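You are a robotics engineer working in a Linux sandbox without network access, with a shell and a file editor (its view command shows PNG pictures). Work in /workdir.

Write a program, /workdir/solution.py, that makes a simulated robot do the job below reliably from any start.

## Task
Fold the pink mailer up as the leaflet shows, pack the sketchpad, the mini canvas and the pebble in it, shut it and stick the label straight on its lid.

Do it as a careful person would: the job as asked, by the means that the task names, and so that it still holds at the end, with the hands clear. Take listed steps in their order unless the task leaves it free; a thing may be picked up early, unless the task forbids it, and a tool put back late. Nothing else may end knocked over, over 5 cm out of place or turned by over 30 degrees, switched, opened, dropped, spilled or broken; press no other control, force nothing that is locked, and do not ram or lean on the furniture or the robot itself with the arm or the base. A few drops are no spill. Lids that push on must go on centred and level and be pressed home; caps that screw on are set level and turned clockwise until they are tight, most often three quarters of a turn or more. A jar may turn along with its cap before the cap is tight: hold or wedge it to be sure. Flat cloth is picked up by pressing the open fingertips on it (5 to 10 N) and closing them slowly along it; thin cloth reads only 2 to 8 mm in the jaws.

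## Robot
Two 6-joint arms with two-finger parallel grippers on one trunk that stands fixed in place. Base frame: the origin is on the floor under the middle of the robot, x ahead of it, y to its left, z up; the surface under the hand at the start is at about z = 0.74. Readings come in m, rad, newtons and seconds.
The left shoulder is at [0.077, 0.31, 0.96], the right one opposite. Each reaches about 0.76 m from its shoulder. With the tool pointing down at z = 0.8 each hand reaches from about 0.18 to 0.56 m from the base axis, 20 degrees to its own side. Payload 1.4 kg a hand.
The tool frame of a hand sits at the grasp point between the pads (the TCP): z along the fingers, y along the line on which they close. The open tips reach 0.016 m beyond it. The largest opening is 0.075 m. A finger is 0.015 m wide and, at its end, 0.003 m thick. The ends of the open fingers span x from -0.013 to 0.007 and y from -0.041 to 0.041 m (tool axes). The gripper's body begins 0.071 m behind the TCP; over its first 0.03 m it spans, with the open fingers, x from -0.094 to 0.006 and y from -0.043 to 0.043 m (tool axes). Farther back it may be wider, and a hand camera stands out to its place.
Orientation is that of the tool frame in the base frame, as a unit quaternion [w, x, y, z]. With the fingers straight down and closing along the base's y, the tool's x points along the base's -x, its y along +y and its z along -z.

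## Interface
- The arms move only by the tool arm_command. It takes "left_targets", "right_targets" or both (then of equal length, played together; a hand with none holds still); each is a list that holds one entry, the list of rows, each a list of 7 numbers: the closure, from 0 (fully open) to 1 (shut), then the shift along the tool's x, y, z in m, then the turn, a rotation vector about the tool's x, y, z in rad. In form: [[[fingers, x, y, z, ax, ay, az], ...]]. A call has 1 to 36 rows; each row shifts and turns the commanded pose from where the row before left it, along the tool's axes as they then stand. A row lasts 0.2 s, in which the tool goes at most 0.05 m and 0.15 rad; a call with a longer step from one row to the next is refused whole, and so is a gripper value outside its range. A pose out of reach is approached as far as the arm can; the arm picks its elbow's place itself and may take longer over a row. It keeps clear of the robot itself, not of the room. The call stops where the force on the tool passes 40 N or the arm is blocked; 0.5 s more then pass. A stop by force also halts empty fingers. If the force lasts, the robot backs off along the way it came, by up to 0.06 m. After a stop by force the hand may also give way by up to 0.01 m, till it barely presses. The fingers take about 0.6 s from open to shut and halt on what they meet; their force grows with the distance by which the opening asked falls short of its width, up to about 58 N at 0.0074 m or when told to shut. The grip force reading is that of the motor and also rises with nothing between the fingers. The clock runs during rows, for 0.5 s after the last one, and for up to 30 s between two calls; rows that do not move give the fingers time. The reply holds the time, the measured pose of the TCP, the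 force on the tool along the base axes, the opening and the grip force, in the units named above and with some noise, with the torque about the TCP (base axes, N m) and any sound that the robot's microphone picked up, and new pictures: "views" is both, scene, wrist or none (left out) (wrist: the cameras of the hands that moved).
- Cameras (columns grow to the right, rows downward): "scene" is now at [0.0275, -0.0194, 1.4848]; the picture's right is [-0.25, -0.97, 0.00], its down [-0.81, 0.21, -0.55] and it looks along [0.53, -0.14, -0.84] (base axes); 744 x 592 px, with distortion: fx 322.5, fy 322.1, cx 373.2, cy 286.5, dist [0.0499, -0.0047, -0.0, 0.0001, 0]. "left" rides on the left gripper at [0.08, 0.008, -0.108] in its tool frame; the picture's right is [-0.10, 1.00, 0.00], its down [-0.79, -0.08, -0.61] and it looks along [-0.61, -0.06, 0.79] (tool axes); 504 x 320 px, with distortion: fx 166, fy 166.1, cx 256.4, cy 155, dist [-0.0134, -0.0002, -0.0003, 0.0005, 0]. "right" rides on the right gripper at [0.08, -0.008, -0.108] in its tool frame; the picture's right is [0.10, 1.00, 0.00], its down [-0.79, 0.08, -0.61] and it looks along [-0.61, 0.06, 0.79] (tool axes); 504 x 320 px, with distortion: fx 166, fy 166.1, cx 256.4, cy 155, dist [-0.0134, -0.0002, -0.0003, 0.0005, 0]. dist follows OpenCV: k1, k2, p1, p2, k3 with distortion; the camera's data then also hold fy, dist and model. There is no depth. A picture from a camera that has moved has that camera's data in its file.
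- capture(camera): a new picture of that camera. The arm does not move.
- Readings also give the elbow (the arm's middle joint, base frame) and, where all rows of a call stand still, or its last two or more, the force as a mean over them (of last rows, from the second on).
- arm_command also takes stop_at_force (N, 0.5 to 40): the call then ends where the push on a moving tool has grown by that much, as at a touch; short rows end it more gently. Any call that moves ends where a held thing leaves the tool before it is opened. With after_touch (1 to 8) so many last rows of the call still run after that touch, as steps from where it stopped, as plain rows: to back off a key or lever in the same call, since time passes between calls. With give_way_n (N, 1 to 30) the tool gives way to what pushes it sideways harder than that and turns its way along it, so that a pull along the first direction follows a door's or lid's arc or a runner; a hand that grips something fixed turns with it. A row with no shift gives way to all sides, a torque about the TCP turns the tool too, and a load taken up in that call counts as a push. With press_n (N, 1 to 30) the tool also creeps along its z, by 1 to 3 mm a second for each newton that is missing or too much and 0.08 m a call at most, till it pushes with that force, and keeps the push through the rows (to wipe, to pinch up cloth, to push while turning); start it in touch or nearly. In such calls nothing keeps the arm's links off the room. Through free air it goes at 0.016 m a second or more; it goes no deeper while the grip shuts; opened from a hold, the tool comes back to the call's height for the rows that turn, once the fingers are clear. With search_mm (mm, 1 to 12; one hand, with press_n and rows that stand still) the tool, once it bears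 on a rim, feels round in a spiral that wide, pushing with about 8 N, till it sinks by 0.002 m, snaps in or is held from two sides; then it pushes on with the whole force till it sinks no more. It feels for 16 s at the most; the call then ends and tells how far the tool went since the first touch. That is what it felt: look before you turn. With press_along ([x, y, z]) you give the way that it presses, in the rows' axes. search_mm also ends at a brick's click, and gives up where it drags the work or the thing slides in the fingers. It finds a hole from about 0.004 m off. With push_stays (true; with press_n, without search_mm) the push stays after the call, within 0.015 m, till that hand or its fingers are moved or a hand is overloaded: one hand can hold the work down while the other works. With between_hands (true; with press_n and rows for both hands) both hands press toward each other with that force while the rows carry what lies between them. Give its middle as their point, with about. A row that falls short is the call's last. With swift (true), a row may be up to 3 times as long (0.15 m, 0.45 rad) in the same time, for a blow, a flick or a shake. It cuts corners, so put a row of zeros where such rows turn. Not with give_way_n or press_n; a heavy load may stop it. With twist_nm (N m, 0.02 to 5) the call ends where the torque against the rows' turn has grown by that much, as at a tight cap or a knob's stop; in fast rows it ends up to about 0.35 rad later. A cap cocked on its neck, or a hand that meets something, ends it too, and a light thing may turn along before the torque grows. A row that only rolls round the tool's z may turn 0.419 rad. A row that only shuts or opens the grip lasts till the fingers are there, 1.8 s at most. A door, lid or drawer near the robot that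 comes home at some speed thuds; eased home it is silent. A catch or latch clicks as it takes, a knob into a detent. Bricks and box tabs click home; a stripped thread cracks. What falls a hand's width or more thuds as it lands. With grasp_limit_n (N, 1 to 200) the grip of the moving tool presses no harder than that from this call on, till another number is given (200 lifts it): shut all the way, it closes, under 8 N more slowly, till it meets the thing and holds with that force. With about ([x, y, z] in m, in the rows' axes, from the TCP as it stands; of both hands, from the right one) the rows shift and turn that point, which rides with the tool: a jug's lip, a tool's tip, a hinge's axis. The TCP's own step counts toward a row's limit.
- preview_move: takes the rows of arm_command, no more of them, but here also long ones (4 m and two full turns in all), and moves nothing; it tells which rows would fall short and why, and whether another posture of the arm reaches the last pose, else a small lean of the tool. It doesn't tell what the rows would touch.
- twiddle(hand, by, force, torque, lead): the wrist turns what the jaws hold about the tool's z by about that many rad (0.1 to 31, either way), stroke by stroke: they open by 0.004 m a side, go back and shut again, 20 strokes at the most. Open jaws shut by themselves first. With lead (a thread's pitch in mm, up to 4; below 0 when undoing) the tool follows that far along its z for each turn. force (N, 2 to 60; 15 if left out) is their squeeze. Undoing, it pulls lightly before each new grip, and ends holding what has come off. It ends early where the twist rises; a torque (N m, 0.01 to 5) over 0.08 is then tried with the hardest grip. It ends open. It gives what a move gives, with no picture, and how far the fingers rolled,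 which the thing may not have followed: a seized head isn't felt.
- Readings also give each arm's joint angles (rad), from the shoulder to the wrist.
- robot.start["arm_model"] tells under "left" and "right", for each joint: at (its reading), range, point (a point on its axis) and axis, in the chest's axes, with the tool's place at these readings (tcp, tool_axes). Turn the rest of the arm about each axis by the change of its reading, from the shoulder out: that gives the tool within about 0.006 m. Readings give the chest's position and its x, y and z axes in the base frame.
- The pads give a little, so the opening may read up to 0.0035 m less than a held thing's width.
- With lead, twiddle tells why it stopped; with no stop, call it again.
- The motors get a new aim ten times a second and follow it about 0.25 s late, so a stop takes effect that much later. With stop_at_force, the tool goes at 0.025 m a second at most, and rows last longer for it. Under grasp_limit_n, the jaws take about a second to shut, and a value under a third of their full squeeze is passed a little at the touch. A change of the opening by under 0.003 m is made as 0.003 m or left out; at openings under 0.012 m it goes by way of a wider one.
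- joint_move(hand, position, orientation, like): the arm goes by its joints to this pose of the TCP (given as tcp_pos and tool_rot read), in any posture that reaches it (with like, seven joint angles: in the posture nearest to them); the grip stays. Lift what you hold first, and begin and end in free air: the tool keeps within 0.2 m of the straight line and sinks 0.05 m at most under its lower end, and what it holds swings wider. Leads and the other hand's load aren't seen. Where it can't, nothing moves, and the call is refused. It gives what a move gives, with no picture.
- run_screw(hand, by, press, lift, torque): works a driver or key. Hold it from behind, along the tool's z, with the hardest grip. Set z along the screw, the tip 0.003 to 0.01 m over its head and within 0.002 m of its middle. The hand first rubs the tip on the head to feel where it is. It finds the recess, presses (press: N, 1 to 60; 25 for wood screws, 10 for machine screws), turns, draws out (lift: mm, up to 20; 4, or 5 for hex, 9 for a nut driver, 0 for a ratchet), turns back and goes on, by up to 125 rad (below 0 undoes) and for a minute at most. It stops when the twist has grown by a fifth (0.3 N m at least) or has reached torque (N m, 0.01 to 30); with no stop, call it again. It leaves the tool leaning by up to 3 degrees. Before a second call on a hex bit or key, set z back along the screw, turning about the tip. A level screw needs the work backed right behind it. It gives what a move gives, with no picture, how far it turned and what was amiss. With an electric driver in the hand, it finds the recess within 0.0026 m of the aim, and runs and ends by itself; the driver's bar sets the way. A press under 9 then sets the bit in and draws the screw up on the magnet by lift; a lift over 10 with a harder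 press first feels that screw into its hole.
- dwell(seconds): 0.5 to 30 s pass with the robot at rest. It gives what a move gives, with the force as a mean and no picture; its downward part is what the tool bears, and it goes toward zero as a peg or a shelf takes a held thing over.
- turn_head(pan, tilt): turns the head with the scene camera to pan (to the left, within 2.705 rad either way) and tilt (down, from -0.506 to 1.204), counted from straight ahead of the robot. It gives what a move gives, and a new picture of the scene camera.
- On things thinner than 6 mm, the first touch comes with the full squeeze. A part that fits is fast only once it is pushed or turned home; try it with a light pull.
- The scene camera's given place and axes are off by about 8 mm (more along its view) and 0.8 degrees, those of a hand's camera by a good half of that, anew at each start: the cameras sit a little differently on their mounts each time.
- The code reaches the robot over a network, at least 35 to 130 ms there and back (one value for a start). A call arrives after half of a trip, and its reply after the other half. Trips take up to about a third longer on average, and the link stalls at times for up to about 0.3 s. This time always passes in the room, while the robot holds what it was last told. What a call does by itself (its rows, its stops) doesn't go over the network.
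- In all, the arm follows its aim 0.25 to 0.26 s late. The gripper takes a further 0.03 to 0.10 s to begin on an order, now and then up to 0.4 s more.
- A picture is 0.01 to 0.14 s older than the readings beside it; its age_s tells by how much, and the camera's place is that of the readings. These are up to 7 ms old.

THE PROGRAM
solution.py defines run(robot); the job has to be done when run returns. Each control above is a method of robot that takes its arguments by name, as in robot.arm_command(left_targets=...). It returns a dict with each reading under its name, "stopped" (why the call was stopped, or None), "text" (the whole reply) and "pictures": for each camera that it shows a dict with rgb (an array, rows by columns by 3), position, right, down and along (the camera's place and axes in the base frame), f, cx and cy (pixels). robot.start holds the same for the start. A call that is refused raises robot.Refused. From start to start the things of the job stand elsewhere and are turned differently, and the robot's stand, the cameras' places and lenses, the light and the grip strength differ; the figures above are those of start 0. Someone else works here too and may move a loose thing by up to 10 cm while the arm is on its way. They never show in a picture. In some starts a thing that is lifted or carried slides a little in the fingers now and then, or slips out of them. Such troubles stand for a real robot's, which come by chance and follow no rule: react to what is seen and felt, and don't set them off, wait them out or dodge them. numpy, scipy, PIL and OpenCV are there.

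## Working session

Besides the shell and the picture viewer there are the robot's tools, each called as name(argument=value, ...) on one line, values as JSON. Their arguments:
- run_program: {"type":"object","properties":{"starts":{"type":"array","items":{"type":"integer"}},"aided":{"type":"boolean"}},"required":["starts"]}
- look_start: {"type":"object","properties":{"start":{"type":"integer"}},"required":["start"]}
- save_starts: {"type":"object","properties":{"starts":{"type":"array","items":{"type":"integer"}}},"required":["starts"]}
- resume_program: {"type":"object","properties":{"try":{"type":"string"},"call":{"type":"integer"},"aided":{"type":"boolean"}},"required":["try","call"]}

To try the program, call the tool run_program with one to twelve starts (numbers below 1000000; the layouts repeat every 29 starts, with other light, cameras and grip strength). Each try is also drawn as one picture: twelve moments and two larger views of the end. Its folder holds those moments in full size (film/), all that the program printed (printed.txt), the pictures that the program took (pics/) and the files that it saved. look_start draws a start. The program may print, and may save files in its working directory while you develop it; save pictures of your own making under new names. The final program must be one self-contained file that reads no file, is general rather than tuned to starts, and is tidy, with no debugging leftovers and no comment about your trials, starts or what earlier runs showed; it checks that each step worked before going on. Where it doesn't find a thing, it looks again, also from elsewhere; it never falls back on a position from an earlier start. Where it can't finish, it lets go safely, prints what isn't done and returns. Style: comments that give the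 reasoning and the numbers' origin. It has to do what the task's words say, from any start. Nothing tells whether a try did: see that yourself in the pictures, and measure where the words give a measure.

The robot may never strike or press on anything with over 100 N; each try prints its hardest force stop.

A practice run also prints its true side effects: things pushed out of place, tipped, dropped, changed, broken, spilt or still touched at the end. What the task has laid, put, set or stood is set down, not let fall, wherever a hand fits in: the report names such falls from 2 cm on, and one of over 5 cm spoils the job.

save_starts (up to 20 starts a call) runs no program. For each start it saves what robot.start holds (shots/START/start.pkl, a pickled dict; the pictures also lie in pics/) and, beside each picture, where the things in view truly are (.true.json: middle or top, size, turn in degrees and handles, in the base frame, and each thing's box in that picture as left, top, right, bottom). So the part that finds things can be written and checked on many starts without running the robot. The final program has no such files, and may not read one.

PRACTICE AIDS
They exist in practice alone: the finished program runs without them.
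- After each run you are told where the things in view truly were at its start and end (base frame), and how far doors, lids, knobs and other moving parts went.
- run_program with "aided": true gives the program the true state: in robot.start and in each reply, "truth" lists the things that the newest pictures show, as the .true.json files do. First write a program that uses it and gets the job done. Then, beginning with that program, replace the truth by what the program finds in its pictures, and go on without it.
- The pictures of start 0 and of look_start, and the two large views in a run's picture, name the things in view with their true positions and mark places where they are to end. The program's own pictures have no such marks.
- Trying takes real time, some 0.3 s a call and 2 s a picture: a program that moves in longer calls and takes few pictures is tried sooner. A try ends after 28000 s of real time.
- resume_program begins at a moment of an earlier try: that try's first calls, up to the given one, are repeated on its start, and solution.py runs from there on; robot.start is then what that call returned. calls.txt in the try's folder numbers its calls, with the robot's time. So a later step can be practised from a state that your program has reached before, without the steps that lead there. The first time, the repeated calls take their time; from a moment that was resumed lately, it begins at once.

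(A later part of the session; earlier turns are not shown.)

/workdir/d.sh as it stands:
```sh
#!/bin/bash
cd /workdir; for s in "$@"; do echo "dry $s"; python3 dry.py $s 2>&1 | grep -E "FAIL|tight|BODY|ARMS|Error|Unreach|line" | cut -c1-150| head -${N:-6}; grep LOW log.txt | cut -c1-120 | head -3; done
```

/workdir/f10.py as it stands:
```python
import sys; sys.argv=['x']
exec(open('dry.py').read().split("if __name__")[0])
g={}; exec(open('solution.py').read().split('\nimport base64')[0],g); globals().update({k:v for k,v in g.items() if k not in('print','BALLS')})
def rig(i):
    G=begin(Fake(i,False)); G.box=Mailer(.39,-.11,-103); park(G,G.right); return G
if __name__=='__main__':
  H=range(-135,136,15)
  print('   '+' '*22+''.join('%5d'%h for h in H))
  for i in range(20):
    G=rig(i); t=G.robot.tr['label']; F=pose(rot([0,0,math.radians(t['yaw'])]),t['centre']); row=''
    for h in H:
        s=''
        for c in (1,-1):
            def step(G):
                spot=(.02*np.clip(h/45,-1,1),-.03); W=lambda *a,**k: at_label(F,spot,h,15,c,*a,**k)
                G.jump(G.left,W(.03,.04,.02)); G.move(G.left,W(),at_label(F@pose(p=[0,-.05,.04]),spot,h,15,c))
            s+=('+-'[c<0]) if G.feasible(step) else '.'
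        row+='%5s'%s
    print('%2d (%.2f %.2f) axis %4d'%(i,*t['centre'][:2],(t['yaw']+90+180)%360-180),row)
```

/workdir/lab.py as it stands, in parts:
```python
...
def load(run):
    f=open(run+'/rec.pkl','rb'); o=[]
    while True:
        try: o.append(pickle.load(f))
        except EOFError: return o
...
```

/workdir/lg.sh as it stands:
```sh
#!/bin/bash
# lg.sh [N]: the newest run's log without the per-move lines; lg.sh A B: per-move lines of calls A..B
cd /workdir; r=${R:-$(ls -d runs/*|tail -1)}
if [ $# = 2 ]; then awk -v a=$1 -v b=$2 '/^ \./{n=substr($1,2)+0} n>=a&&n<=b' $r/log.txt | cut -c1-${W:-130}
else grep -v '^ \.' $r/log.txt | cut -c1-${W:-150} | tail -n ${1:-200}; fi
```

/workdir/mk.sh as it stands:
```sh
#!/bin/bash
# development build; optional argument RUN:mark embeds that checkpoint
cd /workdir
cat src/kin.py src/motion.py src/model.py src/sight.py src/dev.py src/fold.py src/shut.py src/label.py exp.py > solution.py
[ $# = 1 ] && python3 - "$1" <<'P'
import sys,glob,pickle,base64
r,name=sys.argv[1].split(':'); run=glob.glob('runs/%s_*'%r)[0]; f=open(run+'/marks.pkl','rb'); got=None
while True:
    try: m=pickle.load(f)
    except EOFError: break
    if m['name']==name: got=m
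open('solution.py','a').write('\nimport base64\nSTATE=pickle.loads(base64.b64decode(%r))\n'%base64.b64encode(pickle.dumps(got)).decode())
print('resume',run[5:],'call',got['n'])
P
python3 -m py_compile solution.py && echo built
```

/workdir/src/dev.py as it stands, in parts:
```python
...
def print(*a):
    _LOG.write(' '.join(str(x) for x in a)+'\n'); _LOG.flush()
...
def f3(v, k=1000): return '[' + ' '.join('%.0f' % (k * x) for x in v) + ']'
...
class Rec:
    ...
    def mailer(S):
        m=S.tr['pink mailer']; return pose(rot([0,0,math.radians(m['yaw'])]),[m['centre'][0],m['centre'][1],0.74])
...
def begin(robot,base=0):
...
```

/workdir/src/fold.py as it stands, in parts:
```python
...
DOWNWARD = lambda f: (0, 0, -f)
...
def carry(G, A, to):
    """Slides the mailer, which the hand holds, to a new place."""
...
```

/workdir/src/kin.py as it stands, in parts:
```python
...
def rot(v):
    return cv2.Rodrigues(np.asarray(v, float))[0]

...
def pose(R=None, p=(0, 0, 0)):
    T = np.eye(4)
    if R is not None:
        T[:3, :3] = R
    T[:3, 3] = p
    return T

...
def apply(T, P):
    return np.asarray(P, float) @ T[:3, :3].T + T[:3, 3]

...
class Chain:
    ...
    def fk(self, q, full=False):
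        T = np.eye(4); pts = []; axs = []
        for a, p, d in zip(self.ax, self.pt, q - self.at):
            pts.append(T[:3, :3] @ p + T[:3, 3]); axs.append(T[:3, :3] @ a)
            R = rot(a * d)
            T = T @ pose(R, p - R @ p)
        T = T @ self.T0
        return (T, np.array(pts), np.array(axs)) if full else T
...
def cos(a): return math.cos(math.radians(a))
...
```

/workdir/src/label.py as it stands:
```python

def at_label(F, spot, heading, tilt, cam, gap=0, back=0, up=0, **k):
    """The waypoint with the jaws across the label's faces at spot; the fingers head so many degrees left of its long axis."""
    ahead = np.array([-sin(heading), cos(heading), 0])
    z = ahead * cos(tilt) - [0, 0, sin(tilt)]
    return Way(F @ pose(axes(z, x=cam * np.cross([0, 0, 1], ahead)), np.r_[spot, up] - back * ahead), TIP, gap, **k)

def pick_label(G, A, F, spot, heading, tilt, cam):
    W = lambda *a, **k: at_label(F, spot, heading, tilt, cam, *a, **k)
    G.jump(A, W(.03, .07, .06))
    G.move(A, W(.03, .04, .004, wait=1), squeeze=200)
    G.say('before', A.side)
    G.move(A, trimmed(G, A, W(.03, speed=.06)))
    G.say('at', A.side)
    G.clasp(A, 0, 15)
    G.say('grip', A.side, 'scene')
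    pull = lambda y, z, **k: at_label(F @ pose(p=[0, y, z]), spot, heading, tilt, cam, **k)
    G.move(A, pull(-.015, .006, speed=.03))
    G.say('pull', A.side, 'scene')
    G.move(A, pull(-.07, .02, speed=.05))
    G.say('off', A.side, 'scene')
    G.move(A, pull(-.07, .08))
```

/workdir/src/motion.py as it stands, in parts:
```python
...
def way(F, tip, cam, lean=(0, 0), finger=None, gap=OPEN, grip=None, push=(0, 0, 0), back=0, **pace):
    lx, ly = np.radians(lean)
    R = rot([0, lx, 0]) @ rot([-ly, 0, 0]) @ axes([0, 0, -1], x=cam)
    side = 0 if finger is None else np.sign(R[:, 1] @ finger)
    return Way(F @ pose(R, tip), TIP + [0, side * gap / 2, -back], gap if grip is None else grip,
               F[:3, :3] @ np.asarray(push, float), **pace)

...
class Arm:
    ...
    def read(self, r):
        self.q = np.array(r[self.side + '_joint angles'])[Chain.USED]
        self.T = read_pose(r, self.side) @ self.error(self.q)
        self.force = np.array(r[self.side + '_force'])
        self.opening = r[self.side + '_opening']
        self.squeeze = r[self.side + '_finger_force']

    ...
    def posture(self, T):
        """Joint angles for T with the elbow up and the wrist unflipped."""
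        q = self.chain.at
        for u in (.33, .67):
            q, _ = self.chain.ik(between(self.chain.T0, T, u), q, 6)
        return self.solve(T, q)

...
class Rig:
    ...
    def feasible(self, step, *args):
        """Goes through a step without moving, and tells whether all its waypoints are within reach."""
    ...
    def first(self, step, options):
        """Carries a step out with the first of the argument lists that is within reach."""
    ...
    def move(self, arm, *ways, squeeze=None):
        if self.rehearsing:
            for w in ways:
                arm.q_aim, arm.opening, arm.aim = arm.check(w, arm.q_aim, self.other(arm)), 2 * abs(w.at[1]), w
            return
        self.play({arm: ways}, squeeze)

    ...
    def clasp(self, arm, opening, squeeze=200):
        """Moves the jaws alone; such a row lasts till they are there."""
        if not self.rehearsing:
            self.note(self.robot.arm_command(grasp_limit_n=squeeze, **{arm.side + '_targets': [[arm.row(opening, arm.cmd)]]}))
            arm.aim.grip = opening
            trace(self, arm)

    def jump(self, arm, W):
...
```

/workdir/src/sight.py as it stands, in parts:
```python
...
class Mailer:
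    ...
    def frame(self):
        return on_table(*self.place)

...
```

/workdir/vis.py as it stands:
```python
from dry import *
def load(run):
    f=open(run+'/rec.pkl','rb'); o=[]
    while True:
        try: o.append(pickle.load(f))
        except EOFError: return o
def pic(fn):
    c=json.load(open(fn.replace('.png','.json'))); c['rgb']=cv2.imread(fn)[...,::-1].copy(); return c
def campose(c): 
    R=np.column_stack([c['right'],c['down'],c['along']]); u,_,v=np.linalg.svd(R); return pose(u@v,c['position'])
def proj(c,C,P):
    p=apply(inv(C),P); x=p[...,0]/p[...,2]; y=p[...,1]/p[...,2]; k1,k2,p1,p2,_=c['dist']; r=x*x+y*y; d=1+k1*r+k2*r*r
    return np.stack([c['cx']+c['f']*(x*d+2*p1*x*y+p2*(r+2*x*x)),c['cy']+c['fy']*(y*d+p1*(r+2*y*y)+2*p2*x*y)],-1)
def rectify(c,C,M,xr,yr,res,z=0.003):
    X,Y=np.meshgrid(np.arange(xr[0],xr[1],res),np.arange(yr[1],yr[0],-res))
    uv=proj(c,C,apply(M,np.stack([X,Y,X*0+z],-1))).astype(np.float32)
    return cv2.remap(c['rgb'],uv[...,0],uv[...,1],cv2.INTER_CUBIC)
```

View /workdir/m1.png

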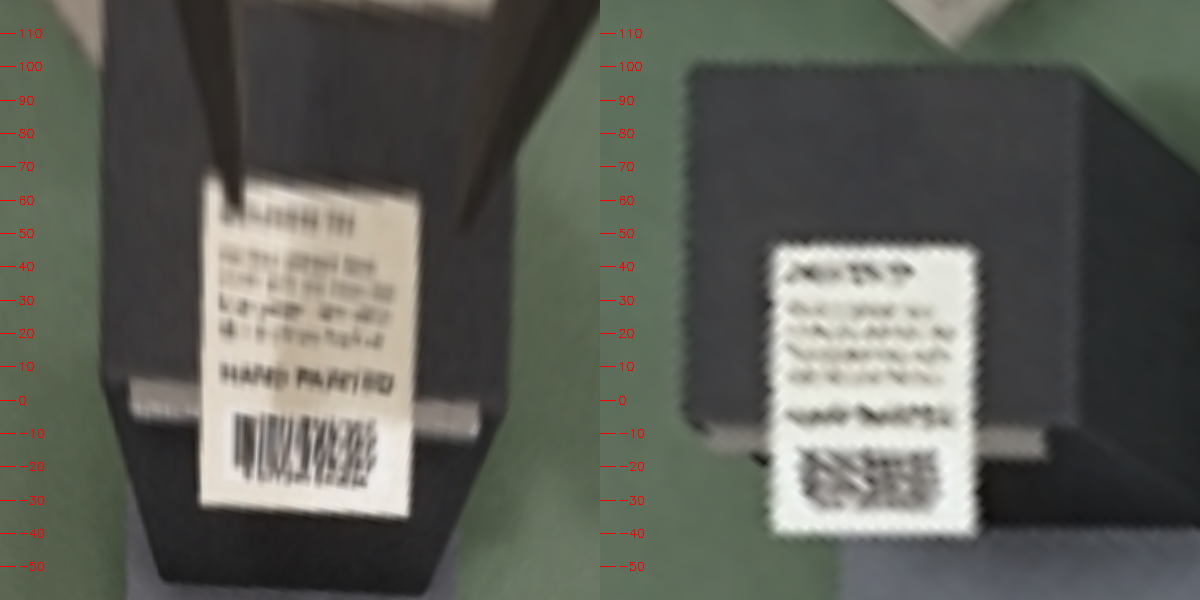

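```bash
cd /workdir
cat > exp.py <<'E'
@guarded
def run(robot):
    G=begin(robot); L,R=G.arms; G.quiet=True; G.robot.label=1
    def lay(G,flip,tilt):
        F=G.box.frame@pose(rot([0,0,math.radians(flip-6)]),[.02,0,.066])
        W=lambda up,gap=0,back=0,**k: at_label(F,(.018,-.03),65,tilt,-1,gap,back,up,**k)
        G.jump(L,W(.1)); G.move(L,W(.055,wait=1)); G.say('hover','left','scene')
        if not G.rehearsing and not G.robot.fake:
            t=G.robot.tr['label']; M=G.robot.mailer(); e=apply(M,[.02,0,0])-t['centre']; d=(G.robot.tr['pink mailer']['yaw']-t['yaw']+90)%180-90
            print('err',f3(e),d,t); F[:2,3]+=e[:2]; F[:3,:3]=rot([0,0,math.radians(d)])@F[:3,:3]
        G.move(L,W(.055,wait=1)); G.say('hover','left','scene')
        G.move(L,W(.025,speed=.04)); G.say('25','left','scene')
        G.move(L,W(.008,speed=.04)); G.say('8','left','scene')
        P=lambda X,Y,up,**k: way(G.box.frame,[X,Y,.066+up],(1,0,0),(25,0),gap=0,**k)
        sy=cos(flip)
        G.jump(R,P(.03,.015*sy,.1)); G.move(R,P(.03,.015*sy,.04,wait=1)); G.say('over','right')
        G.move(R,P(.03,.015*sy,.012),P(.03,.015*sy,0,speed=.03),P(.03,.015*sy,0,push=DOWNWARD(8))); G.say('pressed','left','right')
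        G.clasp(L,.012); G.say('opened','left')
        G.move(L,W(.012,.012,.04,speed=.03)); G.say('drawn','left','right')
        G.move(L,W(.06,.012,.07)); G.move(R,P(.03,.015*sy,.005),P(.03,.015*sy,.07)); G.say('free','right','scene'); G.mark('laid')
    G.first(lay,[(f,t) for t in (20,25) for f in (180,0)])
E
./mk.sh 063:held; timeout 200 ./d.sh 7; grep -v '^ \.' log.txt | grep -v ' m=' | cut -c1-200
```

```text
resume 063_start7 call 374
built
dry 7
  no [180, 20] left hand: [ 0.428 -0.104  0.911]
  no [0, 20] left hand: [ 0.337 -0.139  0.911]
  no [180, 25] left hand: [ 0.428 -0.105  0.913]
  no [0, 25] left hand: [ 0.338 -0.138  0.913]
STOP lay: left hand: [ 0.338 -0.138  0.913]
MARK end 374
real 0
```

```bash
cd /workdir; cat > f11.py <<'E'
from f10 import *
G=rig(7); H=range(-180,61,15)
print(' '*17+''.join('%5d'%h for h in H))
for tilt in (20,35):
  for x in (.38,.43,.48):
    for y in (-.12,-.05,.02):
        row=''
        for h in H:
            s=''
            for c in (1,-1):
                F=pose(rot([0,0,math.radians(-90)]),[x,y,.806])
                def step(G):
                    W=lambda *a,**k: at_label(F,(0,0),h,tilt,c,*a,**k)
                    G.jump(G.left,W(0,0,.07)); G.move(G.left,W(),W(0,.04,.01))
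                s+=('+-'[c<0]) if G.feasible(step) else '.'
            row+='%5s'%s
        print('t%d (%.2f %5.2f) '%(tilt,x,y),row)
E
python3 f11.py
```

```text
                  -180 -165 -150 -135 -120 -105  -90  -75  -60  -45  -30  -15    0   15   30   45   60
t20 (0.38 -0.12)     ..   ..   ..   ..   .-   .-   .-   .-   .-   ..   ..   ..   ..   ..   ..   ..   ..
t20 (0.38 -0.05)     ..   ..   ..   ..   .-   .-   .-   .-   ..   ..   ..   ..   ..   ..   ..   ..   ..
t20 (0.38  0.02)     ..   ..   ..   ..   ..   .-   .-   .-   .-   ..   ..   ..   ..   ..   ..   ..   ..
t20 (0.43 -0.12)     ..   ..   ..   ..   ..   .-   .-   +-   .-   .-   ..   ..   ..   ..   ..   ..   ..
t20 (0.43 -0.05)     ..   ..   ..   ..   ..   .-   .-   +-   .-   ..   ..   ..   ..   ..   ..   ..   ..
t20 (0.43  0.02)     ..   ..   ..   ..   ..   .-   .-   .-   .-   ..   ..   ..   ..   ..   +.   ..   ..
t20 (0.48 -0.12)     ..   ..   ..   ..   ..   ..   .-   +-   +-   .-   .-   ..   +.   ..   ..   ..   ..
t20 (0.48 -0.05)     ..   ..   ..   ..   ..   .-   .-   +-   +-   .-   .-   ..   +.   +.   ..   ..   ..
t20 (0.48  0.02)     ..   ..   ..   ..   ..   ..   .-   .-   +-   .-   .-   ..   ..   +.   +.   ..   ..
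t35 (0.38 -0.12)     ..   ..   ..   ..   .-   .-   .-   +-   +-   .-   .-   ..   ..   ..   ..   ..   ..
t35 (0.38 -0.05)     ..   ..   ..   ..   .-   .-   .-   +-   +-   .-   .-   ..   ..   ..   ..   ..   ..
t35 (0.38  0.02)     ..   ..   ..   ..   .-   .-   .-   .-   +-   .-   .-   ..   ..   ..   +.   ..   ..
t35 (0.43 -0.12)     ..   ..   ..   ..   ..   .-   .-   +-   +-   +-   +-   +.   +.   ..   ..   ..   ..
t35 (0.43 -0.05)     ..   ..   ..   ..   ..   .-   .-   .-   +-   +-   +-   +-   +.   +.   ..   ..   ..
t35 (0.43  0.02)     ..   ..   ..   ..   ..   .-   .-   .-   +-   +-   +-   +-   +.   +.   +.   ..   ..
t35 (0.48 -0.12)     ..   ..   ..   ..   ..   ..   .-   +-   +-   +-   +-   +-   +.   ..   ..   ..   ..
t35 (0.48 -0.05)     ..   ..   ..   ..   ..   ..   .-   .-   +-   +-   +-   +-   +.   +.   ..   ..   ..
t35 (0.48  0.02)     ..   ..   ..   ..   ..   .-   .-   .-   +-   +-   +-   +-   +.   +.   +.   ..   ..
```

```bash
cd /workdir; python3 - <<'P'
s=open('exp.py').read()
s=s.replace("d=(G.robot.tr['pink mailer']['yaw']-t['yaw']+90)%180-90","d=0").replace("for f in (180,0)","for f in (205,215,225)")
open('exp.py','w').write(s)
P
./mk.sh 063:held; timeout 200 ./d.sh 7; grep -v '^ \.' log.txt | grep -v ' m=' | cut -c1-200
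```

```text
resume 063_start7 call 374
built
dry 7
lay [205, 20]
MARK laid 402
MARK end 402
real 0
```

resume_program(try="063_start7", call=374, aided=true)

```text
start 7: the program ran to its end; ended at 598 s after 28 calls; force stops 0; side effects: none; picture: runs/064_start7/film.png
truly, at the start (base frame, m): pink mailer middle [0.429, -0.146, 0.741], turned -77.0 degrees; sketchpad middle [0.447, 0.382, 0.754], turned -40.0 degrees; pink mailer inside top [0.433, -0.145, 0.743], turned -77.0 degrees; mini canvas middle [0.537, 0.363, 0.754], turned -124.0 degrees; pebble middle [0.487, 0.3, 0.755], turned 52.0 degrees; label middle [0.614, 0.251, 0.821], turned -128.0 degrees; pink mailer left front ear middle [0.316, -0.053, 0.741], turned to -0.0 degrees (shut 90.0, open 0.0); pink mailer left wall top middle [0.394, 0.01, 0.741], turned to 0.0 degrees (shut 90.0, open 0.0); pink mailer left inner wall middle [0.386, 0.043, 0.741], turned to 0.0 degrees (shut 90.0, open 0.0); pink mailer left outer wall middle [0.401, -0.024, 0.741], turned to -0.0 degrees (shut 90.0, open 0.0); pink mailer front wall middle [0.341, -0.166, 0.741], turned to 0.0 degrees (shut 90.0, open 0.0); pink mailer left back ear middle [0.49, -0.013, 0.741], turned to 0.0 degrees (shut 90.0, open 0.0); pink mailer back wall middle [0.518, -0.126, 0.741], turned to -0.0 degrees (shut 90.0, open 0.0); pink mailer right front ear middle [0.368, -0.279, 0.741], turned to -0.0 degrees (shut 90.0, open 0.0); pink mailer left lid wing middle [0.581, -0.003, 0.741], turned to 0.0 degrees (shut 90.0, open 0.0); pink mailer right outer wall middle [0.457, -0.268, 0.741], turned to -0.0 degrees (shut 90.0, open 0.0)
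truly, at the end (base frame, m): sketchpad middle [0.446, 0.382, 0.754], turned -40.0 degrees; label middle [0.389, -0.134, 0.804], turned 99.0 degrees; pink mailer left wall top middle [0.414, -0.022, 0.805], turned to 86.6 degrees (shut 90.0, open 0.0); pink mailer lid middle [0.394, -0.11, 0.802], turned to 91.2 degrees (shut 90.0, open 0.0); pink mailer left lid wing middle [0.413, -0.03, 0.779], turned to 89.1 degrees (shut 90.0, open 0.0); pink mailer right wall top middle [0.373, -0.198, 0.804], turned to 91.8 degrees (shut 90.0, open 0.0); pink mailer left inner wall middle [0.413, -0.026, 0.774], turned to 92.7 degrees (shut 90.0, open 0.0); pink mailer left outer wall middle [0.414, -0.019, 0.773], turned to 89.6 degrees (shut 90.0, open 0.0); pink mailer right lid wing middle [0.376, -0.19, 0.779], turned to 91.2 degrees (shut 90.0, open 0.0); pink mailer tuck flap middle [0.339, -0.098, 0.772], turned to 88.3 degrees (shut 90.0, open 0.0); pink mailer front wall middle [0.336, -0.097, 0.773], turned to 89.3 degrees (shut 90.0, open 0.0); pink mailer right inner wall middle [0.374, -0.194, 0.773], turned to 87.6 degrees (shut 90.0, open 0.0); pink mailer right outer wall middle [0.373, -0.201, 0.773], turned to 89.6 degrees (shut 90.0, open 0.0); pink mailer back wall middle [0.451, -0.123, 0.773], turned to 91.1 degrees (shut 90.0, open 0.0); label feeder middle [0.636, 0.227, 0.783], turned -128.0 degrees; small grey board middle [0.558, 0.294, 0.743], turned -128.0 degrees
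truly, parts that move: pink mailer left front ear turns from 90 (shut) to 0 (open) degrees: -0 at the start, -0 to 89.5 on the way, 89.5 at the end; pink mailer left wall top turns from 90 (shut) to 0 (open) degrees: 0 at the start, 0 to 86.6 on the way, 86.6 at the end; pink mailer left inner wall turns from 90 (shut) to 0 (open) degrees: 0 at the start, 0 to 92.7 on the way, 92.7 at the end; pink mailer left outer wall turns from 90 (shut) to 0 (open) degrees: -0 at the start, -0 to 89.6 on the way, 89.6 at the end; pink mailer front wall turns from 90 (shut) to 0 (open) degrees: 0 at the start, 0 to 89.3 on the way, 89.3 at the end; pink mailer left back ear turns from 90 (shut) to 0 (open) degrees: 0 at the start, 0 to 0 on the way, 0 at the end; pink mailer back wall turns from 90 (shut) to 0 (open) degrees: -0 at the start, -0 to 91.1 on the way, 91.1 at the end; pink mailer right front ear turns from 90 (shut) to 0 (open) degrees: -0 at the start, -0 to -0 on the way, -0 at the end
```

```bash
cd /workdir; W=190 ./lg.sh 0 40; python3 - <<'P'
import cv2,glob,numpy as np
r=sorted(glob.glob('runs/*'))[-1]+'/pics/'
L=sorted(glob.glob(r+'*left.png'))[-7:]; R=sorted(glob.glob(r+'*right.png'))[-4:]
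a=[cv2.imread(f)[:260] for f in L[1:]+[R[0],R[1],R[3]]]
cv2.imwrite('m1.png',np.vstack([np.hstack(a[:3]),np.hstack(a[3:6]),np.hstack(a[6:])]))
P
```

```text
lay [205, 20]
 .1 l [-14 15 168] e [0 -0 2] [0 0 0] F [0 -1 1] g0.0/54  
 .2 l [-14 15 121] e [0 -0 0] [0 0 -0] F [0 0 2] g0.0/54  
hover L=91 LLW=89 TF=88 label=[377 -135 841]/103.0/29/[819 863]
err [12 5 -101] 0 {'name': 'label', 'centre': [0.377, -0.135, 0.841], 'size': [0.06, 0.085, 0.0], 'yaw': 103.0, 'tilt': 29, 'foot_top_z': [0.819, 0.863]}
 .5 l [-21 25 122] e [0 0 1] [0 0 0] F [0 -2 0] g0.0/54  
hover L=91 LLW=89 TF=88 label=[389 -132 841]/103.0/29/[819 863]
 .8 l [-21 25 91] e [-0 -1 0] [0 0 0] F [0 1 0] g0.0/54  
25 L=91 LLW=89 TF=88 label=[388 -134 817]/101.0/18/[803 832]
 .11 l [-21 26 76] e [-0 1 2] [1 0 0] F [-1 -1 1] g0.0/55  
8 L=91 LLW=89 TF=88 label=[389 -135 810]/99.0/4/[802 818]
 .14 r [22 -20 168] e [-1 1 2] [0 0 -1] F [1 -0 0] g50.5/0  
 .15 r [23 -23 105] e [1 -2 -1] [-0 -0 0] F [0 -1 0] g0.0/43  
over L=91 LLW=89 RLW=91 TF=88 label=[389 -135 810]/99.0/4/[802 818]
 .17 r [25 -23 65] e [2 -2 -1] [-0 -0 0] F [-0 -0 9] g0.0/43  
pressed L=91 LLW=89 RLW=91 TF=88 label=[389 -135 809]/98.0/2/[802 817]
 .20 l [-21 27 76] e [0 1 2] [1 -0 -0] F [0 -2 1] g12.0/0  
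opened L=91 LLW=89 RLW=91 TF=88 label=[389 -134 807]/99.0/2/[802 813]
 .22 l [-62 31 79] e [-1 1 1] [0 0 -0] F [0 -1 -0] g12.0/0  
drawn L=91 LLW=89 RLW=91 label=[389 -134 804]/99.0/2/[802 807]
 .25 l [-92 34 125] e [-2 1 -1] [0 0 0] F [-0 -1 -0] g12.0/0  
 .26 r [22 -21 137] e [-1 1 1] [0 0 0] F [0 0 -1] g0.0/43  
free L=91 LLW=89 RLW=91 TF=88 label=[389 -134 804]/99.0/2/[802 807]
MARK laid 402
MARK end 402
real 73
```

View /workdir/m1.png

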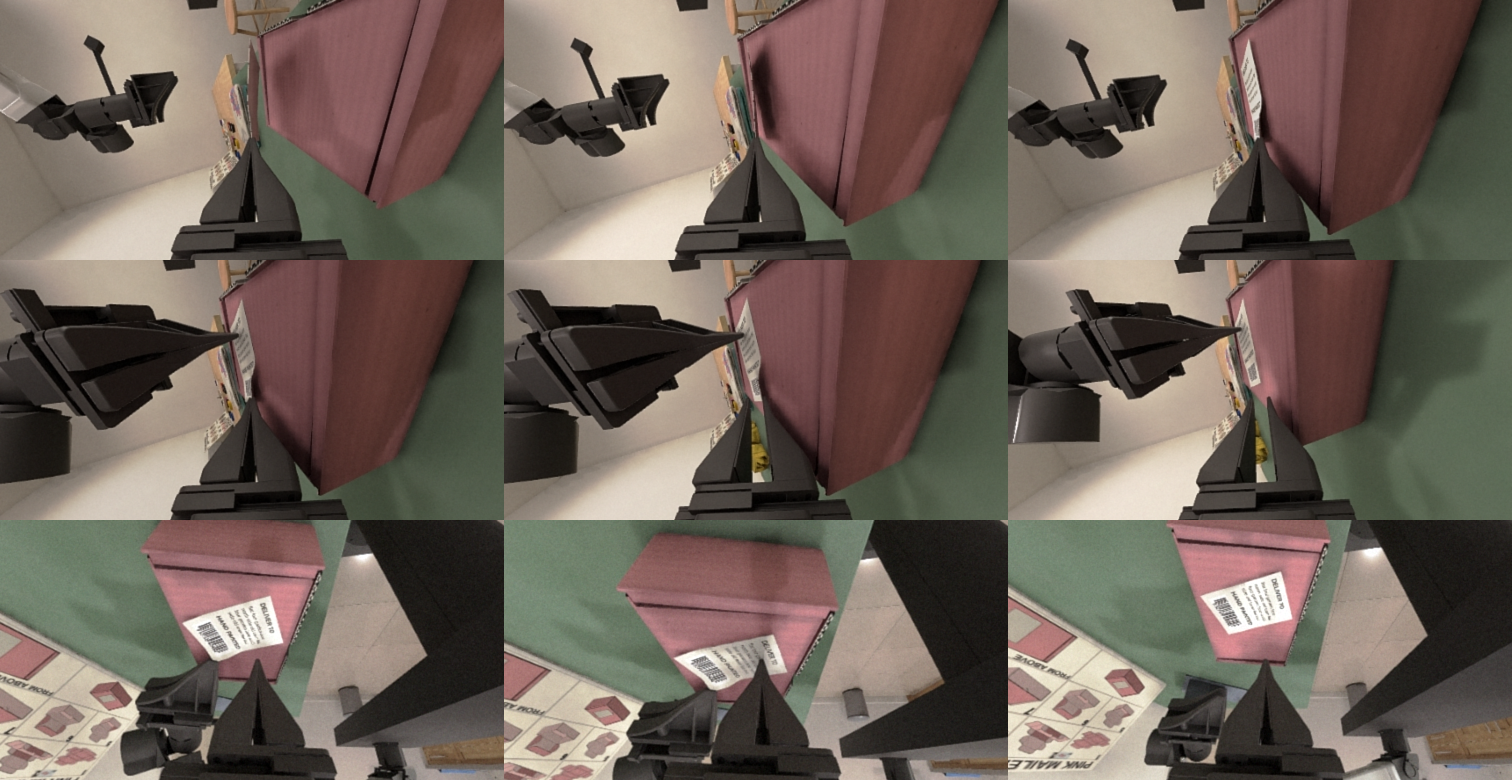

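```bash
cd /workdir
cat topview.py; python3 topview.py; ls -la m1.png m2.png
```

```text
from vis import *
exec(open('src/model.py').read())
def top(i,res=.0028):
    c=pic(f'shots/{i}/pics/000_scene.png'); C=campose(c)
    M=pose(rot([0,0,-np.pi/2]),[0,0,.74])   # X = -y, Y = x
    xr=(-.55,.75); yr=(.15,.95)
    im=rectify(c,C,M,xr,yr,res,0)[...,::-1].copy()
    px=lambda P:np.round(np.c_[(-P[:,1]-xr[0])/res,(yr[1]-P[:,0])/res]).astype(np.int32)
    t={x['name']:x for x in truth(i)}
    if 'pink mailer' in t:
        m=t['pink mailer']; F=on_table(*m['centre'][:2],m['yaw'])
        for o in OUTLINES: cv2.polylines(im,[px(apply(F,np.c_[o,0*o[:,0]]))],True,(255,255,255),1)
    for n in ('sketchpad','mini canvas','pebble','label feeder'):
        if n in t:
            a,b=np.array(t[n]['size'][:2])/2; F=on_table(*t[n]['centre'][:2],t[n]['yaw'])
            cv2.polylines(im,[px(apply(F,[[a,b,0],[-a,b,0],[-a,-b,0],[a,-b,0]]))],True,(0,255,255),1)
    cv2.circle(im,tuple(px(np.array([[.41,-.13]]))[0].tolist()),3,(0,0,255),-1)
    cv2.putText(im,str(i),(5,20),0,.7,(0,0,255),2)
    return im
ims=[top(i) for i in range(20)]
cv2.imwrite('m1.png',np.vstack([np.hstack(ims[r*4:r*4+4]) for r in range(5)]))
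-rw-r--r-- 1 agent agent 4029797 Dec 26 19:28 m1.png
-rw-r--r-- 1 agent agent  472068 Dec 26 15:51 m2.png
```

View /workdir/m1.png

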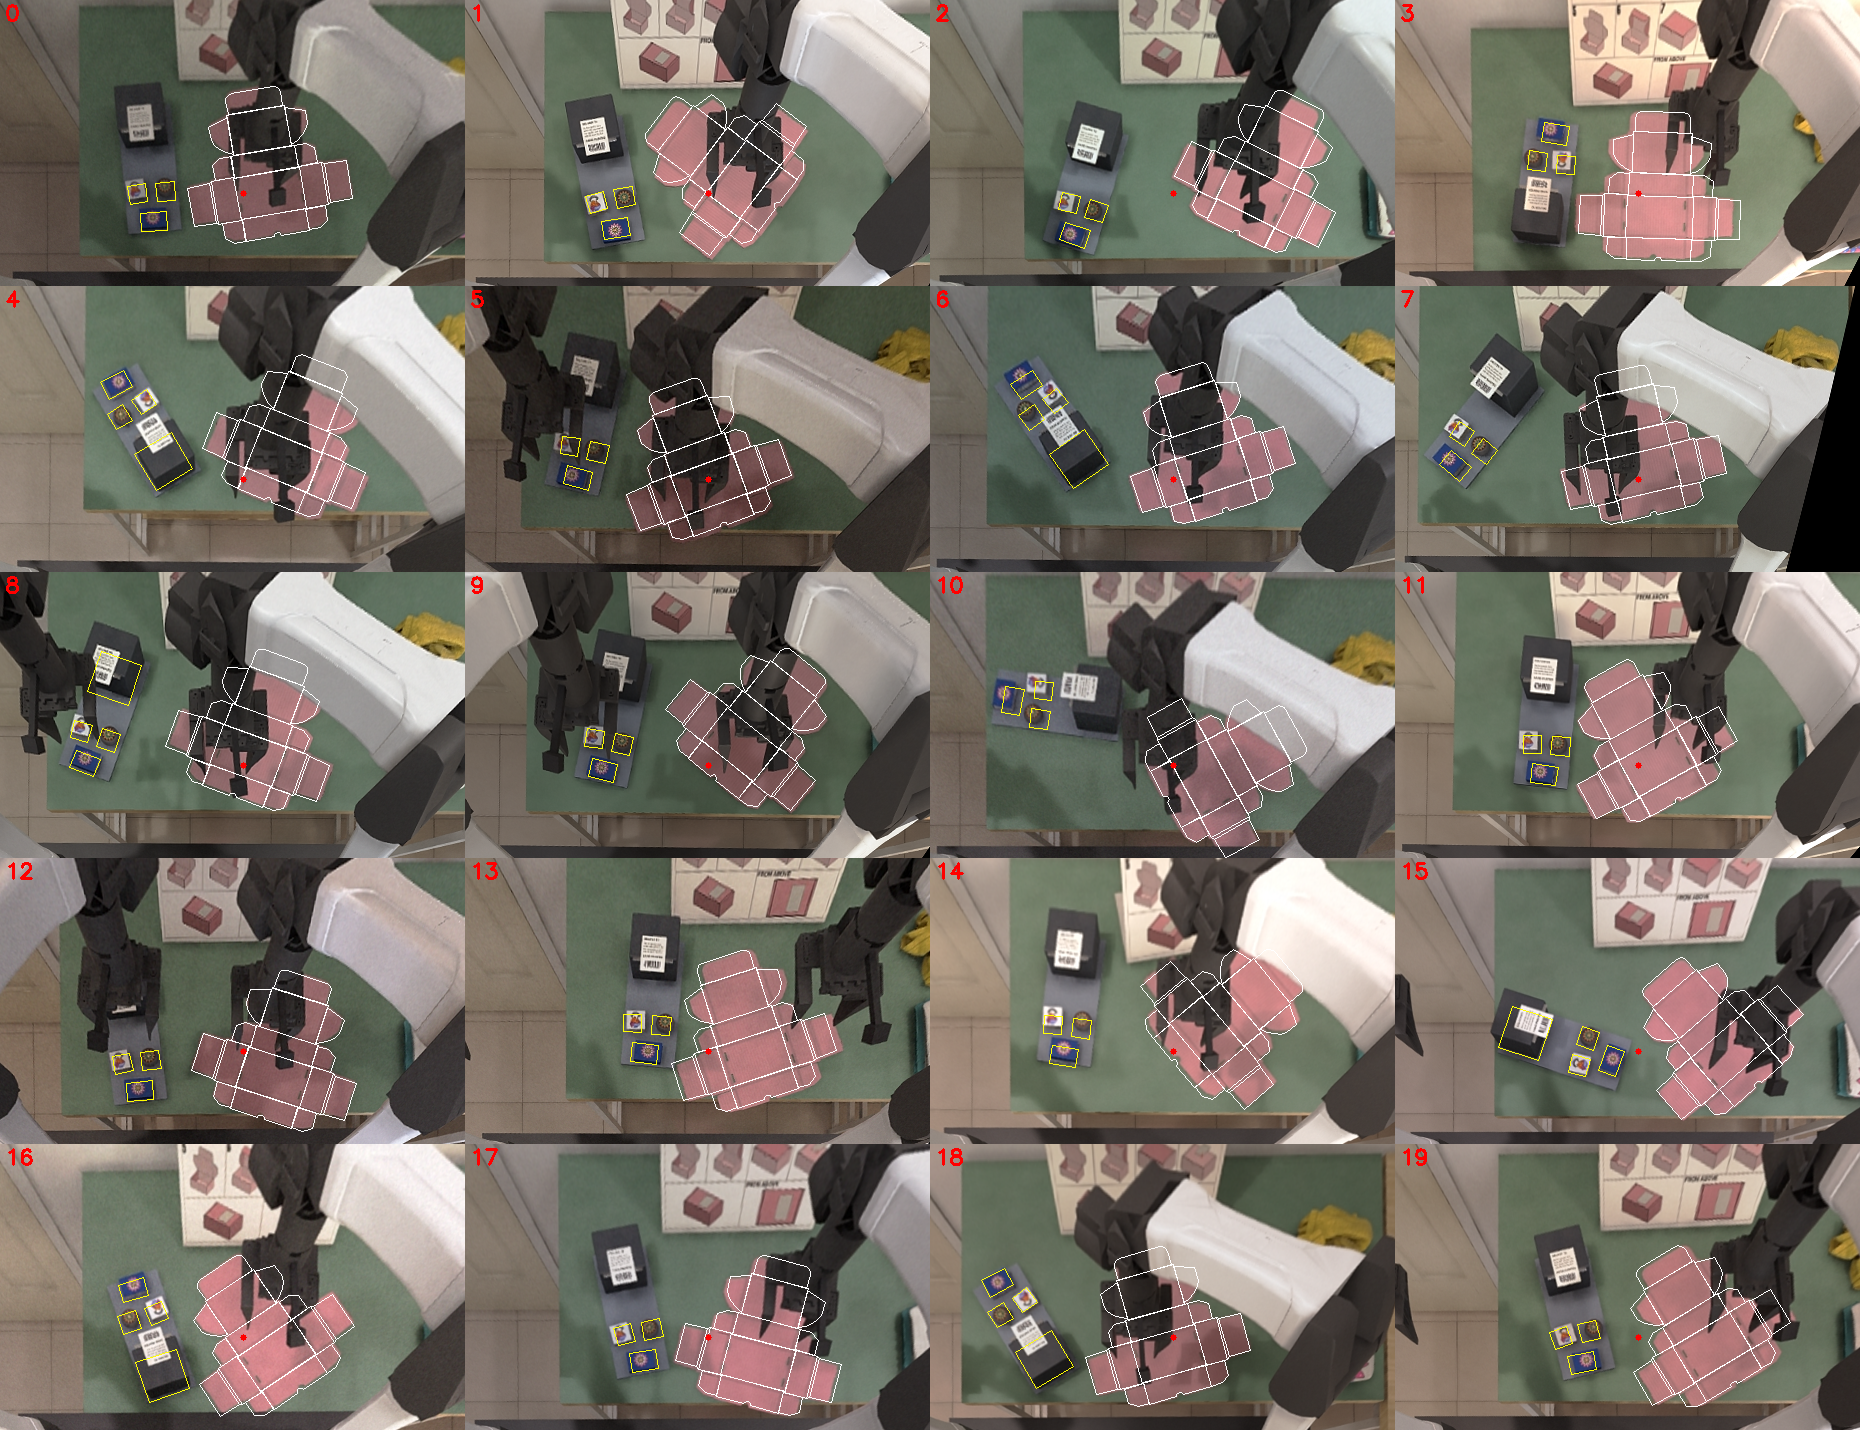

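```bash
cd /workdir; python3 - <<'P'
import pickle,numpy as np
np.set_printoptions(precision=4,suppress=True,linewidth=150)
exec(open('src/kin.py').read())
for i in (7,12):
  r=pickle.load(open(f'shots/{i}/start.pkl','rb'))
  chest = pose(np.array(r['chest axes']).T, r['chest position']); print(chest[:3].ravel())
  for s in ('left','right')[:1+(i==7)]:
    c=Chain(r['arm_model'][s],chest); T,p,a=c.fk(np.zeros(6),True); print(s,c.lim.ravel()); print(np.c_[p,a]); print(T[:3])
P
R=runs/049_start7 ./lg.sh | cut -c1-170 | head -60
```

```text
[ 1.     -0.0004  0.     -0.0002  0.0004  1.      0.      0.0001  0.      0.      1.      0.96  ]
left [-2.5831  3.0194 -1.5359  2.0595  0.0349  3.0543 -1.5359  1.5359  0.0349  3.1067 -2.0595  2.0595]
[[ 0.0597  0.3001  0.9191  0.      0.     -1.    ]
 [ 0.0796  0.3001  0.96   -0.0005  1.      0.    ]
 [ 0.0797  0.3001  1.224  -0.0005  1.      0.    ]
 [ 0.0197  0.3001  1.469  -0.0005  1.      0.    ]
 [-0.0198  0.3001  1.543  -1.     -0.0005 -0.    ]
 [ 0.0197  0.2649  1.543  -0.0005  1.      0.    ]]
[[ 1.     -0.      0.0005  0.0638]
 [ 0.0005 -0.     -1.      0.1339]
 [ 0.      1.     -0.      1.543 ]]
right [-2.5831  3.0194 -1.5359  2.0595  0.0349  3.0543 -1.5359  1.5359  0.0349  3.1067 -2.0595  2.0595]
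[[ 0.0599 -0.2999  0.9191  0.      0.      1.    ]
 [ 0.08   -0.2998  0.96   -0.0005  1.      0.    ]
 [ 0.0799 -0.2998  1.2239 -0.0005  1.     -0.    ]
 [ 0.0199 -0.2999  1.4689 -0.0005  1.     -0.    ]
 [-0.0197 -0.2999  1.5429  1.      0.0005  0.    ]
 [ 0.0198 -0.2645  1.5429 -0.0005  1.     -0.    ]]
[[ 1.      0.0001 -0.0005  0.0638]
 [ 0.0005 -0.      1.     -0.1336]
 [ 0.0001 -1.     -0.      1.5429]]
[ 1.      0.      0.      0.      0.      1.      0.     -0.0001  0.      0.      1.      0.96  ]
left [-2.5831  3.0194 -1.5359  2.0595  0.0349  3.0543 -1.5359  1.5359  0.0349  3.1067 -2.0595  2.0595]
[[ 0.06    0.2999  0.9191  0.      0.     -1.    ]
 [ 0.08    0.2999  0.96    0.      1.      0.    ]
 [ 0.08    0.2999  1.224   0.      1.      0.    ]
 [ 0.0201  0.2999  1.469   0.      1.      0.    ]
 [-0.0194  0.2999  1.5431 -1.      0.      0.0001]
 [ 0.0201  0.2646  1.543  -0.      1.      0.0001]]
[[ 1.      0.0001  0.      0.0641]
 [ 0.     -0.0001 -1.      0.1337]
 [-0.0001  1.     -0.0001  1.543 ]]
crease_top ['left', -1, -0.03, -30, 34]
look3 l  188/98 dm[-8 -2 -2] E[2 4 2][1 2 -2] front=91(92) back=90(91) Lo=39(39) Li=21(21)
deep FW=92 LBE=87 LFE=88 LIW=2 LOW=38 LWT=4 RBE=88 RFE=89 RIW=19 RLW=-1 ROW=42 RWT=1 m=[406 -123 741]/-127.0/0
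bend FW=92 LBE=80 LFE=80 LIW=30 LOW=4 LWT=86 RBE=89 RFE=90 RIW=19 RLW=-1 ROW=42 RWT=1 m=[406 -124 741]/-128.0/0
raise FW=90 LBE=81 LFE=82 LIW=10 LOW=20 LWT=82 RBE=88 RFE=92 RIW=19 RLW=-1 ROW=42 RWT=1 m=[403 -124 745]/-127.0/2
look13 l  155/110 dm[-4 -5 -0] E[5 4 4][1 3 -0] Lo=17 Lt=58(52) Li=12(13) Rfe=86(92)
rest BW=90 FW=90 LFE=82 LIW=13 LWT=52 RBE=88 RFE=92 RIW=19 RLW=-1 ROW=42 RWT=1 m=[403 -124 741]/-127.0/0
MARK creased 202
roll_side ['left', -1, -0.015, -25]
look17 l  165/67 dm[-9 -2 -1] E[2 2 3][1 2 -2] front=90(90) back=89(90) Lo=13(16) Lt=57(52) Li=11(13) Rfe=86(92)
raised FW=90 LBE=90 LFE=90 LIW=13 LOW=90 LWT=51 RBE=87 RFE=92 RIW=19 RLW=-1 ROW=42 RWT=1 m=[403 -124 741]/-127.0/0
rest FW=90 LBE=80 LFE=85 LIW=14 LOW=42 LWT=51 RBE=87 RFE=92 RIW=19 RLW=-1 ROW=42 RWT=1 m=[403 -124 741]/-127.0/0
seventy FW=90 LBE=89 LFE=89 LIW=19 LOW=85 LWT=64 RBE=87 RFE=92 RIW=19 RLW=-1 ROW=42 RWT=1 m=[403 -124 741]/-127.0/0
up FW=90 LBE=90 LFE=90 LIW=19 LOW=90 LWT=68 RBE=87 RFE=92 RIW=19 RLW=-1 ROW=42 RWT=1 m=[403 -124 741]/-127.0/0
over FW=89 LBE=90 LFE=90 LIW=54 LOW=90 LWT=90 RBE=87 RFE=92 RIW=19 RLW=-1 ROW=42 RWT=1 m=[403 -124 741]/-127.0/0
shut FW=89 LBE=90 LFE=90 LIW=104 LOW=90 LWT=77 RBE=88 RFE=92 RIW=19 RLW=-1 ROW=42 RWT=1 m=[404 -124 741]/-127.0/0
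home LBE=90 LFE=90 LIW=92 LOW=90 LWT=88 RBE=88 RFE=92 RIW=19 RLW=-1 ROW=42 RWT=1 m=[404 -124 741]/-127.0/0
MARK rolled 220
left done BW=86 FW=89 LBE=90 LFE=90 LIW=92 LOW=90 LWT=88 RBE=82 RFE=85 TF=-1 m=[403 -124 741]/-127.0/0
MARK left 223
hold_side ['left', -1, -0.012, -25, (0.42, -0.15, -90)]
crease_top ['right', 1, -0.03, -8, 28]
look41 r  199/85 dm[-6 1 -0] E[1 -1 -2][-1 -1 -2] front=90(89) back=86(86) Ro=42(41) Ri=18(19)
deep FW=89 LBE=90 LFE=90 LIW=92 LOW=90 LWT=88 RBE=82 RFE=85 RIW=6 ROW=43 RWT=1 m=[430 -145 741]/-90.0/0
bend FW=89 LBE=90 LFE=90 LIW=91 LOW=90 LWT=90 RBE=80 RFE=80 RIW=20 ROW=14 RWT=68 m=[441 -136 743]/-84.0/1
raise FW=89 LBE=90 LFE=90 LIW=86 LOW=90 LWT=94 RBE=80 RFE=80 RIW=18 ROW=15 RWT=69 m=[434 -131 749]/-89.0/5
look51 r  157/107 dm[-5 -2 0] E[1 -2 -1][-1 -0 -2] Ro=27(27) Rt=58(37) Ri=12(16)
rest FW=88 LBE=90 LFE=90 LIW=93 LOW=90 LWT=87 RFE=80 RIW=16 RLW=-1 ROW=27 RWT=37 m=[431 -136 741]/-90.0/0
MARK creased2 240
roll_side ['right', 1, -0.015, -22]
look55 r  148/59 dm[-4 -1 1] E[1 -2 -2][-1 -0 -2] front=88(88) back=86 Ro=26(27) Rt=58(37) Ri=12(16)
raised LBE=90 LFE=90 LIW=93 LOW=90 LWT=87 RBE=90 RFE=90 RIW=16 ROW=90 RWT=36 m=[431 -137 741]/-90.0/0
rest FW=88 LBE=90 LFE=90 LIW=93 LOW=90 LWT=87 RBE=83 RFE=84 RIW=16 ROW=47 RWT=36 m=[431 -137 741]/-90.0/0
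seventy LBE=90 LFE=90 LIW=93 LOW=90 LWT=87 RBE=89 RFE=89 RIW=20 ROW=89 RWT=45 m=[431 -137 741]/-90.0/0
up LBE=90 LFE=90 LIW=93 LOW=90 LWT=87 RBE=90 RFE=90 RIW=25 ROW=90 RWT=53 m=[431 -137 741]/-90.0/0
over BW=86 FW=88 LBE=90 LFE=90 LIW=93 LOW=90 LWT=87 RBE=90 RFE=90 RIW=45 ROW=90 RWT=99 m=[431 -137 741]/-90.0/0
shut FW=88 LBE=90 LFE=90 LIW=93 LOW=90 LWT=87 RBE=90 RFE=90 RIW=109 ROW=90 RWT=71 m=[431 -137 741]/-90.0/0
home FW=88 LBE=90 LFE=90 LIW=93 LOW=90 LWT=87 RBE=90 RFE=90 RIW=86 RLW=-1 ROW=90 RWT=93 m=[431 -137 741]/-90.0/0
box FW=89 RBE=90 RFE=90 RIW=87 RLW=-1 ROW=90 RWT=93 TF=-1 m=[432 -136 741]/-91.0/0
MARK box 263
MARK end 263
real 200
```

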